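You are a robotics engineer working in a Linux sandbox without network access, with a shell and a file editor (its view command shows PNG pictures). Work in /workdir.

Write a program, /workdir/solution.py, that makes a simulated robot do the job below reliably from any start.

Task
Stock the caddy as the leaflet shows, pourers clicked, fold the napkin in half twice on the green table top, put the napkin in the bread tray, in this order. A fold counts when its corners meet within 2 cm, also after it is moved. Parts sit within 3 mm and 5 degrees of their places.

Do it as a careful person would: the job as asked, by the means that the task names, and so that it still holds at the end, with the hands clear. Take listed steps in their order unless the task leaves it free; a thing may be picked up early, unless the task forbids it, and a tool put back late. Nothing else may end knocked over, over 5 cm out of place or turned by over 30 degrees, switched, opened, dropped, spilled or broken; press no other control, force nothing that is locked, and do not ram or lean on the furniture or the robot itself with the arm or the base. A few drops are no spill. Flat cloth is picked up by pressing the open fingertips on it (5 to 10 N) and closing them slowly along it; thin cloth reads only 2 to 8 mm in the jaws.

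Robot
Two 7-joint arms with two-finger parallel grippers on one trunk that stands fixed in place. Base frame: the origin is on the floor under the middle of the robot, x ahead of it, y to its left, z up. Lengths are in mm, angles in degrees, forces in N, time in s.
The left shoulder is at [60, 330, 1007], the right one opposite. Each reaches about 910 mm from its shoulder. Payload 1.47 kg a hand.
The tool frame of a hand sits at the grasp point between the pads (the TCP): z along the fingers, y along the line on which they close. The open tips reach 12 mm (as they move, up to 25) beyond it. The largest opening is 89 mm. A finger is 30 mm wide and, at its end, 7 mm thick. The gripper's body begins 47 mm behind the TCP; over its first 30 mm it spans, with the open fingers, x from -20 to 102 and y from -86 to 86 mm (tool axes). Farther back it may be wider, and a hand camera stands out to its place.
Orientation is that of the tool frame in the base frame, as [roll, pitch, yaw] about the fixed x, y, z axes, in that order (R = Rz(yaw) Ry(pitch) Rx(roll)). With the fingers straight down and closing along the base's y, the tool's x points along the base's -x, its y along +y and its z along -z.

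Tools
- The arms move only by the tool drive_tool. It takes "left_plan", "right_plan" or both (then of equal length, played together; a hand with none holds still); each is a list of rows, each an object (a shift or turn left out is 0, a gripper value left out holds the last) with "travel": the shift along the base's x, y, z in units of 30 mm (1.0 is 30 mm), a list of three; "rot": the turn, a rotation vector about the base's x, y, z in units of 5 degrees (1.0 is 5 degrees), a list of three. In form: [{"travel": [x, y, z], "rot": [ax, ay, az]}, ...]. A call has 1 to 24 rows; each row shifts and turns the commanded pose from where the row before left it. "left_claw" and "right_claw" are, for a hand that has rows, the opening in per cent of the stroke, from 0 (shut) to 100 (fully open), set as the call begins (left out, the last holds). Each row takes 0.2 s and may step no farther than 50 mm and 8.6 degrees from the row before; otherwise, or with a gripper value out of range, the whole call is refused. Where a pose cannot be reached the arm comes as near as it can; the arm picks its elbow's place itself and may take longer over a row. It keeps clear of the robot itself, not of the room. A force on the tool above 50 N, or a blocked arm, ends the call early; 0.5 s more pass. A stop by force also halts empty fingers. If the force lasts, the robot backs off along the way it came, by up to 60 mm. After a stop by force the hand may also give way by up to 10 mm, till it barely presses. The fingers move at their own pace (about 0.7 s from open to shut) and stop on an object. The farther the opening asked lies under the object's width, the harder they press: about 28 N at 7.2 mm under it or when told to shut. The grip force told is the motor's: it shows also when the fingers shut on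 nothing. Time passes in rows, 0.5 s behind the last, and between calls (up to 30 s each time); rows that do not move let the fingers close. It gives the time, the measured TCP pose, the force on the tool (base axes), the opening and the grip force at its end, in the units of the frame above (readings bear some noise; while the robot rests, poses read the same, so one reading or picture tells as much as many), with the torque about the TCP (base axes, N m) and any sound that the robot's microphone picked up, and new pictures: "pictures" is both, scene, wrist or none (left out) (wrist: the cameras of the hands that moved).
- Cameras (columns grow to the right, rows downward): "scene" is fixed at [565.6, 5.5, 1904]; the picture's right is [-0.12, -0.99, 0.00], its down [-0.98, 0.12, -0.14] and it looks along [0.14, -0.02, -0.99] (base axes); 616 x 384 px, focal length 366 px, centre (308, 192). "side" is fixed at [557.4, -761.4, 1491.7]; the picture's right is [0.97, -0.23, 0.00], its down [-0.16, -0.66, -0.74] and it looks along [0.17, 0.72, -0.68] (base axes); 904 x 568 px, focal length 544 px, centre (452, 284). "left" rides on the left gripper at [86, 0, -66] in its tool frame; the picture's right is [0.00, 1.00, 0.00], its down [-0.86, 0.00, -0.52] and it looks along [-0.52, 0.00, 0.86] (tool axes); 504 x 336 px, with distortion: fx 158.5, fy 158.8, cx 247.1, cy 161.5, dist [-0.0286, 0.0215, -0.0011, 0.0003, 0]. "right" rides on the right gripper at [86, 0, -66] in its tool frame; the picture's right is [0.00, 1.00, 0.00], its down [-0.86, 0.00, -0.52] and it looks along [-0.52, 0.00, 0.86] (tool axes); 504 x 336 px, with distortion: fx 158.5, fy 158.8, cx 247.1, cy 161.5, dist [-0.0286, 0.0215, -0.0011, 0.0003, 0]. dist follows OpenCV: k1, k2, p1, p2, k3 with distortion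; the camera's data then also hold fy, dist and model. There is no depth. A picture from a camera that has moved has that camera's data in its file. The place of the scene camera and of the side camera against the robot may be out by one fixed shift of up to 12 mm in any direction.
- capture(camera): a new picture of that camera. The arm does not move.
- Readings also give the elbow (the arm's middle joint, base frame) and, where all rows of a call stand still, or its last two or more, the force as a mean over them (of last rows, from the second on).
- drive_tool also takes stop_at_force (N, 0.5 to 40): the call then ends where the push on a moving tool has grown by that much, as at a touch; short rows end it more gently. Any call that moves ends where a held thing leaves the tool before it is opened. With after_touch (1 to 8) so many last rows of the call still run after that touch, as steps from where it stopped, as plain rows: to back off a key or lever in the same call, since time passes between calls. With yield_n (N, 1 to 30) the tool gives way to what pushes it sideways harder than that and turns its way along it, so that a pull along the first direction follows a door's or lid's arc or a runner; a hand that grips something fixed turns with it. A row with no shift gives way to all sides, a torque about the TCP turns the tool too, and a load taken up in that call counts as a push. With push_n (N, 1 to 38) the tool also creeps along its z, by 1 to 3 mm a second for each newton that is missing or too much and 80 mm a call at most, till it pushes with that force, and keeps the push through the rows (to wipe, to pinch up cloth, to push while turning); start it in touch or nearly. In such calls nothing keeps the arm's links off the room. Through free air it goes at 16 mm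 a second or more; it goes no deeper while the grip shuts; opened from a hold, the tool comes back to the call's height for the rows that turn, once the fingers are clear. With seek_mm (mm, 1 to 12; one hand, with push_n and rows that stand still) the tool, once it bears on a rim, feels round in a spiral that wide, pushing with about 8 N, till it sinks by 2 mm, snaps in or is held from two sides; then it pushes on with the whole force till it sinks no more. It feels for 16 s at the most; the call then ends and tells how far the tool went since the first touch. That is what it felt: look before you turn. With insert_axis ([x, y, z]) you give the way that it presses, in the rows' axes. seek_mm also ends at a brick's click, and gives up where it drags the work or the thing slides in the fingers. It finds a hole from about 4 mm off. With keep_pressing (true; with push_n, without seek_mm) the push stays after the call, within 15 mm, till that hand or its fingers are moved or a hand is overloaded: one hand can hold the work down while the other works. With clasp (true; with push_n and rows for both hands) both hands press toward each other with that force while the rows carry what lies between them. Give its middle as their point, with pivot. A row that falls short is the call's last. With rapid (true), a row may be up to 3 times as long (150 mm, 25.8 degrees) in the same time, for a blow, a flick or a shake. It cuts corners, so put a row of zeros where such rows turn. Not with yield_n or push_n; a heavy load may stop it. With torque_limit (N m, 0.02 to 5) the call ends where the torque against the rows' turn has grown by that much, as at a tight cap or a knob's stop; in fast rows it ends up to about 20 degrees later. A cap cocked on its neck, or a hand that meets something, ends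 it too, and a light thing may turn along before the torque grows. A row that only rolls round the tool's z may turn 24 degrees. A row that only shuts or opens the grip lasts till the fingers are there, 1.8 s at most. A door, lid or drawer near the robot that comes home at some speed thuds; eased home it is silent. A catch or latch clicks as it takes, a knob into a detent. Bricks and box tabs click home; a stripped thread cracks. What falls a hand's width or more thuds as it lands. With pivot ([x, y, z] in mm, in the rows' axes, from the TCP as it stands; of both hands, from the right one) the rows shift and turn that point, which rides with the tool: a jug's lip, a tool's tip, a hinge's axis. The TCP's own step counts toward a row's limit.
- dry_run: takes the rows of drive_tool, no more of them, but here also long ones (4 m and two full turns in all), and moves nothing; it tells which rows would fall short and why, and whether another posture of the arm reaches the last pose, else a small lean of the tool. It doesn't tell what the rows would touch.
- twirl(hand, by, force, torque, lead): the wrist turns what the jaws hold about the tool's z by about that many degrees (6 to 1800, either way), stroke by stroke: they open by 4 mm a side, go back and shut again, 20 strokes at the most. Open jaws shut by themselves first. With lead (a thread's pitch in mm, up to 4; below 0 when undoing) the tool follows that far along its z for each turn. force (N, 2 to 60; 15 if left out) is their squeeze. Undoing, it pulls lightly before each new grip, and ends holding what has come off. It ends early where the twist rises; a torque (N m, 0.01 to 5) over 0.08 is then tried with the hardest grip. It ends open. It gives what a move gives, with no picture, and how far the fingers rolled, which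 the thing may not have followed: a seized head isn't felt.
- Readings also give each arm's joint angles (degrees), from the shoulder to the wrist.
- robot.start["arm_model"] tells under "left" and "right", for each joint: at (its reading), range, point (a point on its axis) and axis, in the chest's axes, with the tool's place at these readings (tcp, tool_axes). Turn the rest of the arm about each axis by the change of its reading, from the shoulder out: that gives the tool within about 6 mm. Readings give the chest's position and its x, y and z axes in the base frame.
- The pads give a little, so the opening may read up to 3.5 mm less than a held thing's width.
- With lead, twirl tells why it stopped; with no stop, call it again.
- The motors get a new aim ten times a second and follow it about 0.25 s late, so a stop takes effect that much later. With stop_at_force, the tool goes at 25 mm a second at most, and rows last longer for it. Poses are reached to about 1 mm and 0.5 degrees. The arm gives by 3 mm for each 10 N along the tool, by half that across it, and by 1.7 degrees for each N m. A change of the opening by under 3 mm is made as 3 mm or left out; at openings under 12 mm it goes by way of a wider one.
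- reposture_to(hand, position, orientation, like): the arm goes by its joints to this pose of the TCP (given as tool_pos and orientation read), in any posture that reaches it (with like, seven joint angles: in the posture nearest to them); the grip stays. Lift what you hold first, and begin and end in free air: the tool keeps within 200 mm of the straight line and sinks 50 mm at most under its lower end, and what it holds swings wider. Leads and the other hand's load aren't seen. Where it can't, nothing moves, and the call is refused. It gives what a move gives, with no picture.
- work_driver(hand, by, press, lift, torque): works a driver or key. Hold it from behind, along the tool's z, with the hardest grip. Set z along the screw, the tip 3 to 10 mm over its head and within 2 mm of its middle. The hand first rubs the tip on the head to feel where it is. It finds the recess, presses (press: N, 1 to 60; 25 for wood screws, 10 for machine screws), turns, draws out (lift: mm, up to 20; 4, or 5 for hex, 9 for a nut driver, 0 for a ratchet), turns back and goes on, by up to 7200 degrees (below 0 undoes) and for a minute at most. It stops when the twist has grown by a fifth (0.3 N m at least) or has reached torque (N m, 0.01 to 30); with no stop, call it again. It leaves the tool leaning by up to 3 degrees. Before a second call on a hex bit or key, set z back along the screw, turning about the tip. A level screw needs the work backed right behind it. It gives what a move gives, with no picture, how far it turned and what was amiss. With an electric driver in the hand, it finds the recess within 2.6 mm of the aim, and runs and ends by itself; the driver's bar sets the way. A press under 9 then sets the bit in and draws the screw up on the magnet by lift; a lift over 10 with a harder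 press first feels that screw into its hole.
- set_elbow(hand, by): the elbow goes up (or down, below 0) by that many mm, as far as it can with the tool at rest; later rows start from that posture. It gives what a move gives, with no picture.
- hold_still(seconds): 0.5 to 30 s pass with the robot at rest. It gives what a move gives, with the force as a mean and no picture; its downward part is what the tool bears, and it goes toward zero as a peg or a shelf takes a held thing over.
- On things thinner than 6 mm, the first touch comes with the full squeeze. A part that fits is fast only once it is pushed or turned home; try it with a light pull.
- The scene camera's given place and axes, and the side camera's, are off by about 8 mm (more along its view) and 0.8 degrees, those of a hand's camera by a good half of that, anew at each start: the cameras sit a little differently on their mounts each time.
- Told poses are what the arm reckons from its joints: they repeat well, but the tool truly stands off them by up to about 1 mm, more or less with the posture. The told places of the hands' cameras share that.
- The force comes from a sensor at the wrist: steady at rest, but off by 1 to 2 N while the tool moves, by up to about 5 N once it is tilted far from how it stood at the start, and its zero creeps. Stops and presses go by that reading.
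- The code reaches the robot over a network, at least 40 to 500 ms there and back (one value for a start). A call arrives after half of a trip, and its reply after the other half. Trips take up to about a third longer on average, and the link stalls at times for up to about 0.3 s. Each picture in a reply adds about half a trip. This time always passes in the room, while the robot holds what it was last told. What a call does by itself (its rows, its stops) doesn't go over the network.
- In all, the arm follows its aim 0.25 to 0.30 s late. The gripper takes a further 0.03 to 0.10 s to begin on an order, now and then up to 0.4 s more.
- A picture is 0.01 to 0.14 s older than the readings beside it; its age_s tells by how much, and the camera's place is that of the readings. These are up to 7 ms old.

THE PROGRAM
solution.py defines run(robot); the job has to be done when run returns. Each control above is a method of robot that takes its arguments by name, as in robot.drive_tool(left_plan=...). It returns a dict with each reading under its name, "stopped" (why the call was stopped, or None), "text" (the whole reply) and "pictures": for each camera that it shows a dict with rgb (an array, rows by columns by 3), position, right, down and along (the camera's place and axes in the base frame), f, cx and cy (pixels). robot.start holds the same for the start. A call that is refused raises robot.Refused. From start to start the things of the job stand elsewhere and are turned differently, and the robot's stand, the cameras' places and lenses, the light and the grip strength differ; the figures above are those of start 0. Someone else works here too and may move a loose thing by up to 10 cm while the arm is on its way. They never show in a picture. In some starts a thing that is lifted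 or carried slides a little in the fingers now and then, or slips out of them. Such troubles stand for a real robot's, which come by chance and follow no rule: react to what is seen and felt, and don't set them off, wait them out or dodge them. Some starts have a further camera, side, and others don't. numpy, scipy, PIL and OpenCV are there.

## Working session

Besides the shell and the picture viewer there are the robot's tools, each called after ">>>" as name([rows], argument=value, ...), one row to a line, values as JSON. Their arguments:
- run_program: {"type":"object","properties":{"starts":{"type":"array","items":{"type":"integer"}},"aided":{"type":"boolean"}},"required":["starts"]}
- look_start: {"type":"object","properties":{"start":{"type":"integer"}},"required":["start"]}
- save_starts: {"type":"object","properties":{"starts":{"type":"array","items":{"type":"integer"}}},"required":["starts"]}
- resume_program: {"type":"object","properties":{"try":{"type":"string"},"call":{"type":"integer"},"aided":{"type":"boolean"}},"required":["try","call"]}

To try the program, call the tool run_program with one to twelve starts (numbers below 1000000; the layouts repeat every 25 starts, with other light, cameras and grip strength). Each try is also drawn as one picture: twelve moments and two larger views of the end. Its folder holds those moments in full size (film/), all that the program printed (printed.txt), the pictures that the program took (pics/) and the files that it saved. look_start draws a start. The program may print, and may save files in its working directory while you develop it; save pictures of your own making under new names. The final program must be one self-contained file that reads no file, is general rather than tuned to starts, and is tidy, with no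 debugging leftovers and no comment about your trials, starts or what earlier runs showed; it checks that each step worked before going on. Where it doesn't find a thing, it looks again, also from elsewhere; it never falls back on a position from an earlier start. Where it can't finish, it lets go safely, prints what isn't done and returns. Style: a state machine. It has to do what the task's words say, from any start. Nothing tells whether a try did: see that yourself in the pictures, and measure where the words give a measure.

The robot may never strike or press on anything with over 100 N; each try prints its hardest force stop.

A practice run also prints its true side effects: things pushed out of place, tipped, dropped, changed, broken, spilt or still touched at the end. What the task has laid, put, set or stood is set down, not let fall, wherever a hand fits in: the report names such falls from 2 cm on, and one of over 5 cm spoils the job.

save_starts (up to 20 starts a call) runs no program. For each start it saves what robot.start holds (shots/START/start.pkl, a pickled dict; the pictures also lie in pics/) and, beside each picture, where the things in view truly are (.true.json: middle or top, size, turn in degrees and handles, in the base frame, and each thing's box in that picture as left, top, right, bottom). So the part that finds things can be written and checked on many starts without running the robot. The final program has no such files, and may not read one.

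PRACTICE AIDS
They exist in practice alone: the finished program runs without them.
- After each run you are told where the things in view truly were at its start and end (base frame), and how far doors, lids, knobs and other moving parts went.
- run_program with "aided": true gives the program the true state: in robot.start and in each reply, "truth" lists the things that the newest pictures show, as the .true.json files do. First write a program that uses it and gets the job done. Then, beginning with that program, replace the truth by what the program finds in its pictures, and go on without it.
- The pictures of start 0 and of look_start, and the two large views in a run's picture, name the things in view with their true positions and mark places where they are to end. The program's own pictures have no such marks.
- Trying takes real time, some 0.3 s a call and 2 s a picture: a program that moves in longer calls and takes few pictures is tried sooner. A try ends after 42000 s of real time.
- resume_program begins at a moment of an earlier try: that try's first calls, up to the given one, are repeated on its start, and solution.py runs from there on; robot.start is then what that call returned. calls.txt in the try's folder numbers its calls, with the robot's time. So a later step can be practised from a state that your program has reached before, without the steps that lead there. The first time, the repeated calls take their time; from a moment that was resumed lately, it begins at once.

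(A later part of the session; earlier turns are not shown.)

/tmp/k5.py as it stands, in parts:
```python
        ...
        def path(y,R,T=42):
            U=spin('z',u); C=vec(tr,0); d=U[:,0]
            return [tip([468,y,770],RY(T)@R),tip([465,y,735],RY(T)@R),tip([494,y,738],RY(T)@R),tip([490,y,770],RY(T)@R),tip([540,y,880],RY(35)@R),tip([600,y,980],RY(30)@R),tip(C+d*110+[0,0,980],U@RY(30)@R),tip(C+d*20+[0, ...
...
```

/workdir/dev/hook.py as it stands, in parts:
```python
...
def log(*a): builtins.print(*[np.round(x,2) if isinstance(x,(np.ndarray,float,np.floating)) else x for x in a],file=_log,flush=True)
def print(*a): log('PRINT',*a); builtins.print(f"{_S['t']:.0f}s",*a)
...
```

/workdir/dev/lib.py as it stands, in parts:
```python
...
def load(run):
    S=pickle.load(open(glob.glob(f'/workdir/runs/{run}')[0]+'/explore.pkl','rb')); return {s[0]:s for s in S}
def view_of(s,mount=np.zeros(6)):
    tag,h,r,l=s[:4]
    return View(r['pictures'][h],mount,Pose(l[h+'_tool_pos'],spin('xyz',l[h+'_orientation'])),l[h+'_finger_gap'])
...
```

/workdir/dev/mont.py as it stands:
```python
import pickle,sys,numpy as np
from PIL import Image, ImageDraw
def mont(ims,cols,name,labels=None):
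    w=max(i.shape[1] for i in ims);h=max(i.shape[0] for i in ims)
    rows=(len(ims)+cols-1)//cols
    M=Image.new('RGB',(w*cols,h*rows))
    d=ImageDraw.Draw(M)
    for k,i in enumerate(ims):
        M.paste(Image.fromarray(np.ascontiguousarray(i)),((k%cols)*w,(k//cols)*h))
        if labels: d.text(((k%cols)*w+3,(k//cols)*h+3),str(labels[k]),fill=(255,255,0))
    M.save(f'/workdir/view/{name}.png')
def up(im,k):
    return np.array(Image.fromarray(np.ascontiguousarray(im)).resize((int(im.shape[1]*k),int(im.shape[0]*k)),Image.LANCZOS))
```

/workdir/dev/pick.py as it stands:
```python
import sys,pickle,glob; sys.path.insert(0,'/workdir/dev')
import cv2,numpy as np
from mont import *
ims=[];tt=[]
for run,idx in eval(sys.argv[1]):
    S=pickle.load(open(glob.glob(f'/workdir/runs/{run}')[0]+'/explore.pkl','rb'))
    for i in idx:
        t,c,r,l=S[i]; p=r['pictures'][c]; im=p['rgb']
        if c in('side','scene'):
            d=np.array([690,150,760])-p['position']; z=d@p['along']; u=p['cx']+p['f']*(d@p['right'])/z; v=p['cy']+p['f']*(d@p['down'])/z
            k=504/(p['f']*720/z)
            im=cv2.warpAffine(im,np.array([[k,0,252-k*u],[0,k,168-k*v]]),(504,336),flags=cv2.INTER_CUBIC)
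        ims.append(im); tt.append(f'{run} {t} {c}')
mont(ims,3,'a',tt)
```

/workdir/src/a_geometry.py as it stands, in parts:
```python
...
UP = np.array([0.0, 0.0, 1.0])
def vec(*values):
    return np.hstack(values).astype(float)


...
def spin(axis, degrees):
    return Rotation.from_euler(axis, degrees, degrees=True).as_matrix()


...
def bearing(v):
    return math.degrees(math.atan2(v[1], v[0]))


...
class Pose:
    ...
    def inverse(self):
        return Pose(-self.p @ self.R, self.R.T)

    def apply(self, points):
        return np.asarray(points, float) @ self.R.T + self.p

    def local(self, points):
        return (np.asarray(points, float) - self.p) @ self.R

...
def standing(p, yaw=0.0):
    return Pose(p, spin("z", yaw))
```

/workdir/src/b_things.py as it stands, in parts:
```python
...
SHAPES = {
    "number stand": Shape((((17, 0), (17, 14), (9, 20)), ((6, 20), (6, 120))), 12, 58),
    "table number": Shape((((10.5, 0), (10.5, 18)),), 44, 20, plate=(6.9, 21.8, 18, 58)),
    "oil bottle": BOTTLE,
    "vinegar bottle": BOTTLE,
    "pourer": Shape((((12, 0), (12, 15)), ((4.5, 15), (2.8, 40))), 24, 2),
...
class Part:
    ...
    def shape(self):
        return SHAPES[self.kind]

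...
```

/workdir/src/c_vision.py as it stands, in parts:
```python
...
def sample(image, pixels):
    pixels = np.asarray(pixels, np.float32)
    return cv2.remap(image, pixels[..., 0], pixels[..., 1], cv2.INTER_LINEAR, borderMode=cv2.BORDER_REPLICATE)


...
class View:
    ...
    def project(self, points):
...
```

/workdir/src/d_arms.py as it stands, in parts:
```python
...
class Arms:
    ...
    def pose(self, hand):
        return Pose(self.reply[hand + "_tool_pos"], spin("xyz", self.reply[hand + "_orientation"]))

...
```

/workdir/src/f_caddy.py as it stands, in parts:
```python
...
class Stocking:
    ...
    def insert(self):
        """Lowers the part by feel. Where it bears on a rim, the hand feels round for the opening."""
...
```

View /workdir/view/a.png

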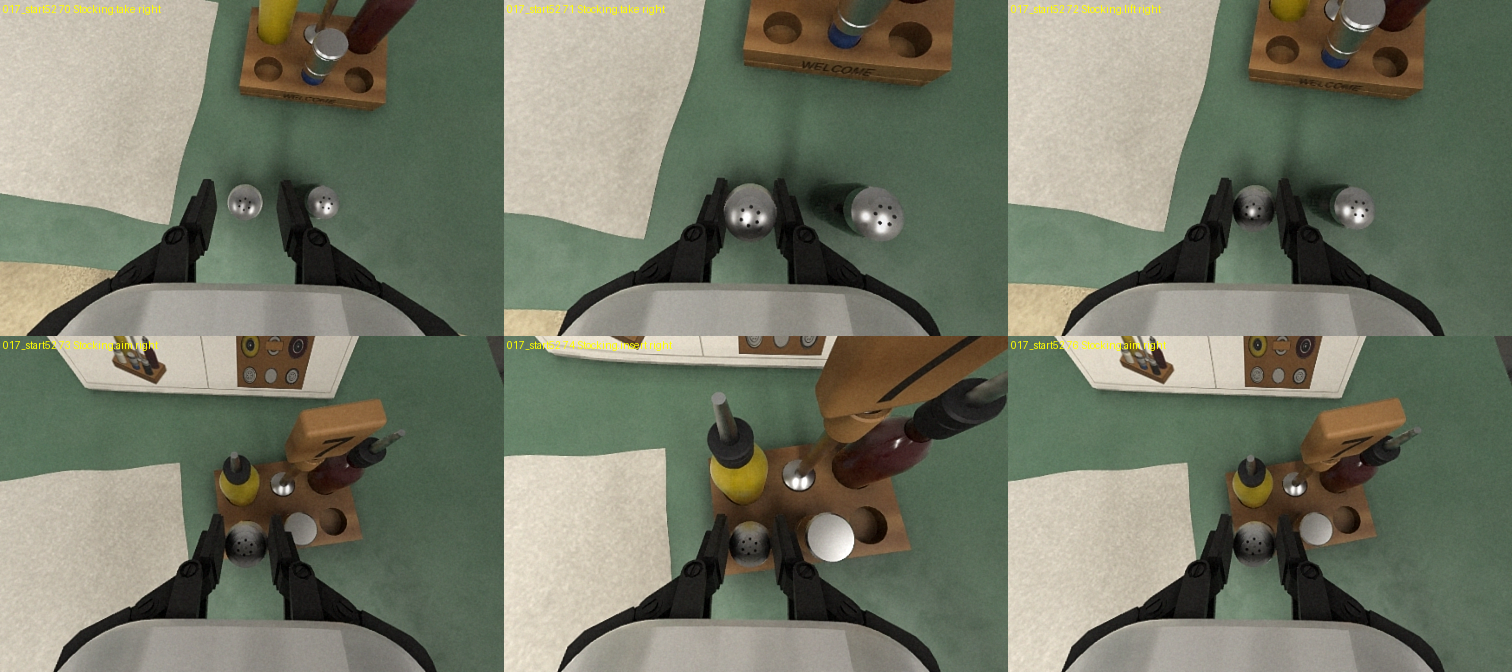

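```bash
cd /workdir; L=runs/017_start51/log.txt; n=$(grep -n "has left the jaws" $L | head -1 | cut -d: -f1); sed -n "$((n-18)),$((n+2))p" $L | cut -c1-200; L=runs/015_start7/log.txt; n=$(grep -n "has left the jaws" $L | head -1 | cut -d: -f1); sed -n "$((n-16)),$((n+1))p" $L | cut -c1-200;  L=runs/013_start12/log.txt; n=$(grep -n "has left the jaws" $L | head -1 | cut -d: -f1); sed -n "$((n-16)),$((n+1))p" $L | cut -c1-200
```

```text
    caddy [ 810.62 -227.22  760.88] 0.16 144 145
Stocking.take salt shaker Plan(room=np.float64(6.176948020900129), worth=np.float64(8.343614687566795), tilt=40, pick_heading=np.float64(22.02664630691752), place_heading=np.float64(-8.839950635232064
  #270 388.5 r 7  [595.8, -113.4, 841.4] F [0.7, 0.1, -0.6] gap 48.4  
  #271 shot 77 right
    fit salt shaker [ 600.24 -109.52  738.88] moved [1.35 2.46 0.  ] yaw -0.0 share 0.86 err [ 0.24 -0.52 -0.62] tilt 0 yaw 12.0
  #272 390.6 r 4  [597.5, -111.6, 790.8] F [1.0, 0.0, -0.4] gap 48.4  
  #273 391.8 r 2 {'stop_at_force': 5} [596.4, -110.1, 785.2] F [1.0, 0.0, -0.5] gap 48.4  
  #274 393.5 r 1  [596.5, -110.4, 785.5] F [0.8, 0.4, -0.4] gap 35.3  
  #275 394.4 r 1  [596.5, -110.4, 785.5] F [0.7, 0.4, -0.5] gap 35.3  
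  #276 shot 78 right
Stocking.lift salt shaker
  #277 396.3 r 3  [595.9, -110.2, 808.7] F [0.4, 0.1, -1.4] gap 35.3  
  #278 397.2 r 1  [595.9, -110.2, 809.7] F [0.9, 0.2, -1.3] gap 35.3  
  #279 shot 79 right
    INHAND lift salt shaker true-belief [0.66 0.59 0.42] tilt 0 lean 0.0
Stocking.carry salt shaker
  #280 399.5 r 12  [613.3, -115.3, 871.6] F [0.5, -0.1, -0.6] gap 0.0 stopped in row 4 (right hand): the held thing left the tool; the commanded pose is now the measured one 
Stocking.lost salt shaker
PRINT The salt shaker has left the jaws.
  #281 400.9 r 1  [613.4, -115.3, 871.7] F [0.9, 0.0, -0.5] gap 47.9  
Stocking.find_parts salt shaker
  #39 56.8 r 1  [671.5, -199.8, 826.4] F [0.5, -1.0, 0.2] gap 12.1  
  #40 57.6 r 1  [671.5, -199.7, 826.4] F [0.7, -1.1, 0.2] gap 12.1  
  #41 shot 15 right
Stocking.lift number stand
  #42 59.0 r 3  [672.1, -199.8, 850.6] F [0.6, -0.5, -1.1] gap 12.1  
  #43 59.8 r 1  [672.3, -199.8, 850.5] F [0.5, -0.5, -1.1] gap 12.1  
  #44 shot 16 right
    INHAND lift number stand true-belief [-0.44 -1.52  0.39] tilt 0 lean 0.08
Stocking.carry number stand
  #45 62.8 r 11  [832.9, -224.4, 913.9] F [0.4, -0.2, 0.1] gap 11.2  
Stocking.aim number stand
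  #46 63.3 r 2  [832.6, -224.5, 913.7] F [0.5, -0.3, 0.1] gap 0.0 stopped in row 1 (right hand): the held thing left the tool; the commanded pose is now the measured one 
  #47 64.1 r 1  [832.5, -224.6, 913.5] F [0.4, -0.3, 0.0] gap 0.0  
  #48 shot 17 right
    INHAND aim number stand true-belief [162.56 -25.52 -15.61] tilt 0 lean 0.08
Stocking.lost number stand
PRINT The number stand has left the jaws.
  #49 65.2 r 1  [832.5, -224.6, 913.5] F [0.5, -0.4, 0.1] gap 24.0  
  #133 188.9 r 4  [700.4, -339.3, 877.0] F [-0.3, 0.1, 0.8] gap 56.5  
  #134 shot 42 right
    fit vinegar bottle [ 702.51 -340.26  739.3 ] moved [ 0.07 -0.18 -0.  ] yaw 0.0 share 0.7 err [-0.49 -0.26 -0.7 ] tilt 0 yaw 17.0
  #135 191.4 r 6  [700.2, -339.9, 793.3] F [-0.4, 0.2, 0.8] gap 56.5  
  #136 192.4 r 1 {'stop_at_force': 5} [700.2, -341.3, 789.6] F [-0.1, 0.1, 0.5] gap 56.5  
  #137 194.2 r 1  [700.1, -341.1, 789.6] F [-0.2, 0.2, 0.9] gap 43.9  
  #138 195.1 r 1  [700.1, -341.1, 789.6] F [0.0, -0.3, 0.6] gap 43.9  
  #139 shot 43 right
Stocking.lift vinegar bottle
  #140 197.0 r 3  [700.2, -340.7, 813.3] F [-0.4, 0.1, -1.2] gap 43.9  
  #141 197.9 r 1  [700.3, -340.9, 813.1] F [-0.5, 0.0, -1.4] gap 43.9  
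  #142 shot 44 right
    INHAND lift vinegar bottle true-belief [ 0.3  -0.13  1.2 ] tilt 0 lean 0.0
Stocking.carry vinegar bottle
  #143 201.8 r 9  [791.3, -299.6, 876.7] F [-0.3, 0.4, 0.7] gap 15.8 stopped in row 9 (right hand): the held thing left the tool; the commanded pose is now the measured one 
Stocking.lost vinegar bottle
PRINT The vinegar bottle has left the jaws.
  #144 203.2 r 1  [791.3, -299.5, 876.6] F [-0.5, -0.1, 0.4] gap 56.2  
```

```bash
cd /workdir; cat > dev/slideset.py <<'E'
import sys,re; sys.path.insert(0,'/workdir/dev')
from lib import *
out=[]
for run in sorted(glob.glob('/workdir/runs/01[2-9]*')+glob.glob('/workdir/runs/02*')):
    txt=open(run+'/log.txt').read()
    if 'INHAND' not in txt: continue
    S=pickle.load(open(run+'/explore.pkl','rb'))
    mount=np.array(re.search(r'calibrate \[(.*?)\]',txt)[1].split(),float)
    kind=None;first=None;last=None
    for l in txt.split('\n'):
        m=re.match(r'Stocking\.(\w+) ([a-z ]+)',l)
        if m: st,kind=m[1],m[2].strip()
        m=re.search(r'shot (\d+) right',l)
        if not m or l.startswith('Fold'): continue
        i=int(m[1]); s=S[i]
        if 'Stocking' not in s[0]: continue
        tool=Pose(s[3]['right_tool_pos'],spin('xyz',s[3]['right_orientation']))
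        T=[t for t in s[2].get('truth') or [] if t['name']==kind and 'centre' in t]
        if not T: continue
        t=min(T,key=lambda t:np.linalg.norm(t['centre']-tool.p))
        small=lambda s:(s[0],s[1],{'pictures':s[2]['pictures']},{k:v for k,v in s[3].items() if k.startswith('right')})
        if st=='take' and s[3]['right_finger_gap']<SHAPES[kind].width+3:
            heading=bearing(tool.R[:,0]); first=(small(s),tool.inverse()@standing(vec(t['centre'])-SHAPES[kind].height/2*UP,heading),tool.local(t['centre']))
        elif st in('lift','aim','insert') and first:
            slide=(tool.local(t['centre'])-first[2])@first[1].R
            out.append((run[14:],i,st,kind,mount,first[0],(first[1].p,first[1].R),small(s),slide,t['tilt']))
pickle.dump(out,open('/tmp/slides.pkl','wb')); print(len(out))
for o in out:
    if np.abs(o[8]).max()>2.5: print(o[:4],o[8],o[9])
E
python3 dev/slideset.py
```

```text
817
('013_start13', 24, 'aim', 'table number') [-0.03 -0.32 -2.61] 1
('013_start22', 24, 'aim', 'table number') [ 1.02 -0.35 -3.59] 1
('015_start11', 24, 'aim', 'table number') [ 0.03  0.87 -2.68] 1
('015_start11', 80, 'aim', 'pepper shaker') [ 0.01 -0.83 -2.51] 0
('015_start12', 24, 'aim', 'table number') [-0.51  0.04 -3.4 ] 2
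('015_start13', 24, 'aim', 'table number') [ 0.26  1.06 -5.5 ] 2
('015_start22', 38, 'aim', 'vinegar bottle') [-0.31 -0.   -3.3 ] 0
('015_start3', 17, 'aim', 'number stand') [ 0.14  0.12 -4.29] 0
('015_start61', 24, 'aim', 'table number') [ 0.2  -0.86 -3.92] 2
('015_start7', 17, 'aim', 'number stand') [  3.13   1.95 -79.1 ] 0
('015_start7', 84, 'aim', 'salt shaker') [ 0.74 -0.09 -3.39] 0
('016_start25', 38, 'aim', 'vinegar bottle') [-0.46  0.62 -4.88] 1
('016_start42', 16, 'lift', 'number stand') [ -0.44  -0.11 -22.8 ] 0
('017_start52', 72, 'lift', 'salt shaker') [ -1.06   0.14 -25.01] 3
('017_start52', 73, 'aim', 'salt shaker') [ -1.61  -0.19 -24.6 ] 3
('017_start52', 74, 'insert', 'salt shaker') [ -1.42  -0.23 -24.32] 2
('017_start52', 75, 'aim', 'salt shaker') [ -1.31  -0.37 -23.41] 3
('017_start52', 76, 'aim', 'salt shaker') [ -1.14  -0.47 -24.31] 3
('017_start57', 38, 'aim', 'vinegar bottle') [-0.26 -0.25 -6.91] 1
('017_start58', 24, 'aim', 'table number') [ 0.7  -0.29 -4.51] 1
```

```bash
cd /workdir; cat > dev/slidetest.py <<'E'
import sys,re; sys.path.insert(0,'/workdir/dev')
from lib import *
D=pickle.load(open('/tmp/slides.pkl','rb'))
def curve(first,view,shape,held):
    skin = shape.skin(0.7)
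    skin = skin[np.abs(skin[:, 1]) < shape.width / 2 - 1.5] * vec(1.04, 1, 1)
    skin = skin[np.argsort(np.linalg.norm((first.tool @ held).apply(skin) - first.pose.p, axis=1))]
    pixels, nearest = np.unique(np.round(first.project((first.tool @ held).apply(skin))), axis=0, return_index=True)
    slides = np.array(list(itertools.product((0, *np.arange(-4, 4.1, 0.8)), (0,), np.arange(0, -40, -1))))
    before = sample(first.grain, pixels[None])
    after = sample(view.grain, view.project((view.tool @ held).apply(skin[nearest] + slides[:, None])))
    match = (after * before).sum((1, 2)) / np.sqrt((after ** 2).sum((1, 2)) * (before ** 2).sum() + 1e-9)
    return slides,match
R={}
for run,i,st,kind,mount,f,h,s,slide,tilt in D:
    sl,m=curve(view_of(f,mount),view_of(s,mount),SHAPES[kind],Pose(*h))
    m0=m[np.linalg.norm(sl,axis=1)<1.5].max(); far=m[(sl[:,2]<-15)]
    if np.abs(slide).max()>2.5: print(run,i,st,kind,slide,'m0 %.2f best %.2f'%(m0,m.max()),sl[m.argmax()],'far %.2f'%far.max())
    else: R.setdefault((kind,st),[]).append((m0,far.max()-m0,m.max()-m0))
for k,v in sorted(R.items()):
    v=np.array(v); print(k,len(v),'m0',np.percentile(v[:,0],[0,5,50]),'far-m0',np.percentile(v[:,1],[50,95,100]),'best-m0',np.percentile(v[:,2],[50,95,100]))
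E
time python3 dev/slidetest.py
```

```text
013_start13 24 aim table number [-0.03 -0.32 -2.61] m0 0.72 best 0.74 [ 0.  0. -4.] far 0.63
013_start22 24 aim table number [ 1.02 -0.35 -3.59] m0 0.61 best 0.62 [ 0.8  0.  -2. ] far 0.45
015_start11 24 aim table number [ 0.03  0.87 -2.68] m0 0.64 best 0.65 [-0.8  0.  -4. ] far 0.55
015_start11 80 aim pepper shaker [ 0.01 -0.83 -2.51] m0 0.76 best 0.76 [ 0.  0. -1.] far 0.47
015_start12 24 aim table number [-0.51  0.04 -3.4 ] m0 0.75 best 0.76 [ 0.8  0.  -2. ] far 0.60
015_start13 24 aim table number [ 0.26  1.06 -5.5 ] m0 0.50 best 0.62 [ 0.8  0.  -5. ] far 0.57
015_start22 38 aim vinegar bottle [-0.31 -0.   -3.3 ] m0 0.38 best 0.44 [ 0.  0. -4.] far 0.28
015_start3 17 aim number stand [ 0.14  0.12 -4.29] m0 0.59 best 0.73 [ 0.  0. -5.] far 0.62
015_start61 24 aim table number [ 0.2  -0.86 -3.92] m0 0.54 best 0.64 [ 0.  0. -4.] far 0.54
015_start7 17 aim number stand [  3.13   1.95 -79.1 ] m0 0.24 best 0.24 [ 4.  0. -9.] far 0.24
015_start7 84 aim salt shaker [ 0.74 -0.09 -3.39] m0 0.52 best 0.54 [-0.8  0.  -4. ] far 0.46
016_start25 38 aim vinegar bottle [-0.46  0.62 -4.88] m0 0.31 best 0.41 [ 0.  0. -7.] far 0.35
016_start42 16 lift number stand [ -0.44  -0.11 -22.8 ] m0 0.32 best 0.32 [0. 0. 0.] far 0.32
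017_start52 72 lift salt shaker [ -1.06   0.14 -25.01] m0 0.26 best 0.36 [  0.   0. -15.] far 0.36
017_start52 73 aim salt shaker [ -1.61  -0.19 -24.6 ] m0 0.26 best 0.35 [  0.   0. -17.] far 0.35
017_start52 74 insert salt shaker [ -1.42  -0.23 -24.32] m0 0.33 best 0.37 [ 0.  0. -9.] far 0.37
017_start52 75 aim salt shaker [ -1.31  -0.37 -23.41] m0 0.29 best 0.36 [  0.   0. -20.] far 0.36
017_start52 76 aim salt shaker [ -1.14  -0.47 -24.31] m0 0.23 best 0.40 [  0.   0. -24.] far 0.40
017_start57 38 aim vinegar bottle [-0.26 -0.25 -6.91] m0 0.35 best 0.50 [-1.6  0.  -7. ] far 0.38
017_start58 24 aim table number [ 0.7  -0.29 -4.51] m0 0.63 best 0.68 [-0.8  0.  -5. ] far 0.57
('number stand', 'aim') 41 m0 [0.56 0.62 0.76] far-m0 [-0.26 -0.13 -0.06] best-m0 [0.   0.01 0.05]
('number stand', 'lift') 43 m0 [0.77 0.81 0.87] far-m0 [-0.39 -0.23 -0.22] best-m0 [0.   0.   0.02]
('oil bottle', 'aim') 43 m0 [0.5  0.55 0.68] far-m0 [-0.32 -0.23 -0.15] best-m0 [0. 0. 0.]
('oil bottle', 'lift') 43 m0 [0.69 0.74 0.85] far-m0 [-0.4  -0.35 -0.32] best-m0 [0. 0. 0.]
('pepper shaker', 'aim') 36 m0 [0.54 0.69 0.79] far-m0 [-0.37 -0.31 -0.27] best-m0 [0. 0. 0.]
('pepper shaker', 'lift') 37 m0 [0.84 0.84 0.9 ] far-m0 [-0.41 -0.36 -0.32] best-m0 [0.   0.   0.01]
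('pourer', 'aim') 82 m0 [0.2  0.28 0.43] far-m0 [-0.06  0.04  0.08] best-m0 [0.01 0.08 0.23]
('pourer', 'insert') 1 m0 [0.18 0.18 0.18] far-m0 [-0.11 -0.11 -0.11] best-m0 [0.14 0.14 0.14]
('pourer', 'lift') 82 m0 [0.46 0.56 0.71] far-m0 [-0.19 -0.06 -0.01] best-m0 [0.   0.02 0.04]
('salt shaker', 'aim') 35 m0 [0.47 0.48 0.57] far-m0 [-0.25 -0.16 -0.14] best-m0 [0.   0.01 0.01]
('salt shaker', 'lift') 37 m0 [0.84 0.86 0.91] far-m0 [-0.43 -0.36 -0.35] best-m0 [0. 0. 0.]
('table number', 'aim') 36 m0 [0.56 0.61 0.72] far-m0 [-0.18 -0.12 -0.11] best-m0 [0.   0.01 0.02]
('table number', 'lift') 43 m0 [0.7  0.74 0.91] far-m0 [-0.33 -0.24 -0.2 ] best-m0 [0. 0. 0.]
('toothpick cover', 'aim') 39 m0 [0.49 0.5  0.59] far-m0 [0.01 0.08 0.13] best-m0 [0.01 0.08 0.13]
('toothpick cover', 'lift') 39 m0 [0.87 0.88 0.91] far-m0 [-0.15 -0.12 -0.11] best-m0 [0.   0.01 0.01]
('toothpick pot', 'aim') 39 m0 [0.46 0.48 0.63] far-m0 [-0.3  -0.21 -0.17] best-m0 [0.   0.01 0.02]
('toothpick pot', 'lift') 39 m0 [0.71 0.72 0.82] far-m0 [-0.38 -0.31 -0.28] best-m0 [0.   0.02 0.02]
('vinegar bottle', 'aim') 39 m0 [0.47 0.52 0.62] far-m0 [-0.36 -0.26 -0.19] best-m0 [0.   0.   0.05]
('vinegar bottle', 'lift') 43 m0 [0.55 0.61 0.77] far-m0 [-0.44 -0.35 -0.33] best-m0 [0. 0. 0.]
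real	2m37.686s
user	2m26.258s
sys	0m23.125s
```

```bash
cd /workdir; python3 - <<'E'
import pickle
for run,kind,idx in (('013_start12','vinegar bottle',range(44,52)),('017_start51','salt shaker',range(79,86))):
    S=pickle.load(open(f'runs/{run}/explore.pkl','rb'))
    for i in idx:
        print(run,S[i][0],[(t['centre'],t['tilt'],t['yaw']) for t in S[i][2]['truth'] if t['name']==kind and 'centre' in t])
E
grep -h -B0 "seek_mm" runs/01[3567]*/log.txt | cut -c1-200 | wc -l; for r in runs/01[567]*; do awk -v r=$r '/^Stocking/{s=$0} /seek_mm/{print substr(r,6), s, substr($0,1,170)}' $r/log.txt; done; python3 dev/pick.py "[('013_start12',[45,48,49]),('017_start51',[82,83,84])]"
```

```text
013_start12 44 Stocking.lift [([703.0, -341.0, 814.0], 0, -73.0)]
013_start12 45 Stocking.find_parts [([793.0, -293.0, 812.0], 0, -27.0)]
013_start12 46 Stocking.find_parts [([793.0, -293.0, 812.0], 0, -27.0)]
013_start12 47 Stocking.find_parts [([793.0, -293.0, 812.0], 0, -27.0)]
013_start12 48 Stocking.find_parts [([793.0, -293.0, 812.0], 0, -27.0)]
013_start12 49 Stocking.find_parts [([793.0, -293.0, 812.0], 0, -27.0)]
013_start12 50 Stocking.find_parts [([793.0, -293.0, 812.0], 0, -27.0)]
013_start12 51 Stocking.find_parts [([793.0, -293.0, 812.0], 0, -27.0)]
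017_start51 79 Stocking.lift [([600.0, -108.0, 796.0], 0, -78.0)]
017_start51 80 Stocking.find_parts [([640.0, -149.0, 758.0], 90, -136.0)]
017_start51 81 Stocking.find_parts [([640.0, -149.0, 758.0], 90, -136.0)]
017_start51 82 Stocking.find_parts [([640.0, -149.0, 758.0], 90, -136.0)]
017_start51 83 Stocking.find_parts [([640.0, -149.0, 758.0], 90, -136.0)]
017_start51 84 Stocking.find_parts [([640.0, -149.0, 758.0], 90, -136.0)]
017_start51 85 Stocking.choose [([640.0, -149.0, 758.0], 90, -136.0)]
23
015_start13 Stocking.insert pourer   #195 266.9 r 1 {'push_n': 10, 'seek_mm': 5} [836.6, -282.6, 867.9] F [-0.3, -1.2, 8.6] gap 23.7  
015_start21 Stocking.insert pourer   #193 250.3 r 1 {'push_n': 10, 'seek_mm': 5} [835.4, -286.5, 869.9] F [-0.1, 2.3, 1.9] gap 23.7 stopped in row 1 (right hand): it sank and bears again, or is held from t
016_start30 Stocking.insert pourer   #195 295.2 r 1 {'push_n': 10, 'seek_mm': 5} [831.6, -288.8, 869.3] F [3.5, 0.6, 7.7] gap 23.5  
016_start38 Stocking.insert pourer   #158 216.6 r 1 {'push_n': 10, 'seek_mm': 5} [834.4, -162.7, 868.5] F [-2.0, -0.1, 1.5] gap 23.2 stopped in row 1 (right hand): it sank and bears again, or is held from 
016_start48 Stocking.insert pourer   #196 251.5 r 1 {'push_n': 10, 'seek_mm': 5} [836.4, -286.4, 868.6] F [-0.1, -0.4, 0.4] gap 23.8 stopped in row 1 (right hand): it sank and bears again, or is held from 
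017_start52 Stocking.insert salt shaker   #287 450.4 r 1 {'push_n': 10, 'seek_mm': 5} [774.3, -169.3, 817.5] F [-0.8, 7.6, 6.4] gap 35.2  
017_start52 Stocking.insert salt shaker   #302 483.6 r 1 {'push_n': 10, 'seek_mm': 5} [769.1, -176.4, 816.8] F [-0.5, 0.5, -0.4] gap 35.2 stopped in row 1 (right hand): it sank and bears again, or is held from 
017_start58 Stocking.insert pourer   #162 223.0 r 1 {'push_n': 10, 'seek_mm': 5} [838.9, -162.5, 874.7] F [-1.2, 0.1, 6.9] gap 23.4  
017_start60 Stocking.insert pourer   #160 210.5 r 1 {'push_n': 10, 'seek_mm': 5} [835.6, -162.0, 870.6] F [0.6, 0.0, 1.6] gap 23.4 stopped in row 1 (right hand): it sank and bears again, or is held from tw
017_start62 Stocking.insert pourer   #161 226.9 r 1 {'push_n': 10, 'seek_mm': 5} [841.4, -163.0, 870.1] F [-1.8, -0.3, 7.1] gap 24.0  
017_start62 Stocking.insert pourer   #197 290.0 r 1 {'push_n': 10, 'seek_mm': 5} [831.4, -284.3, 867.3] F [2.8, -1.5, 8.3] gap 24.0  
```

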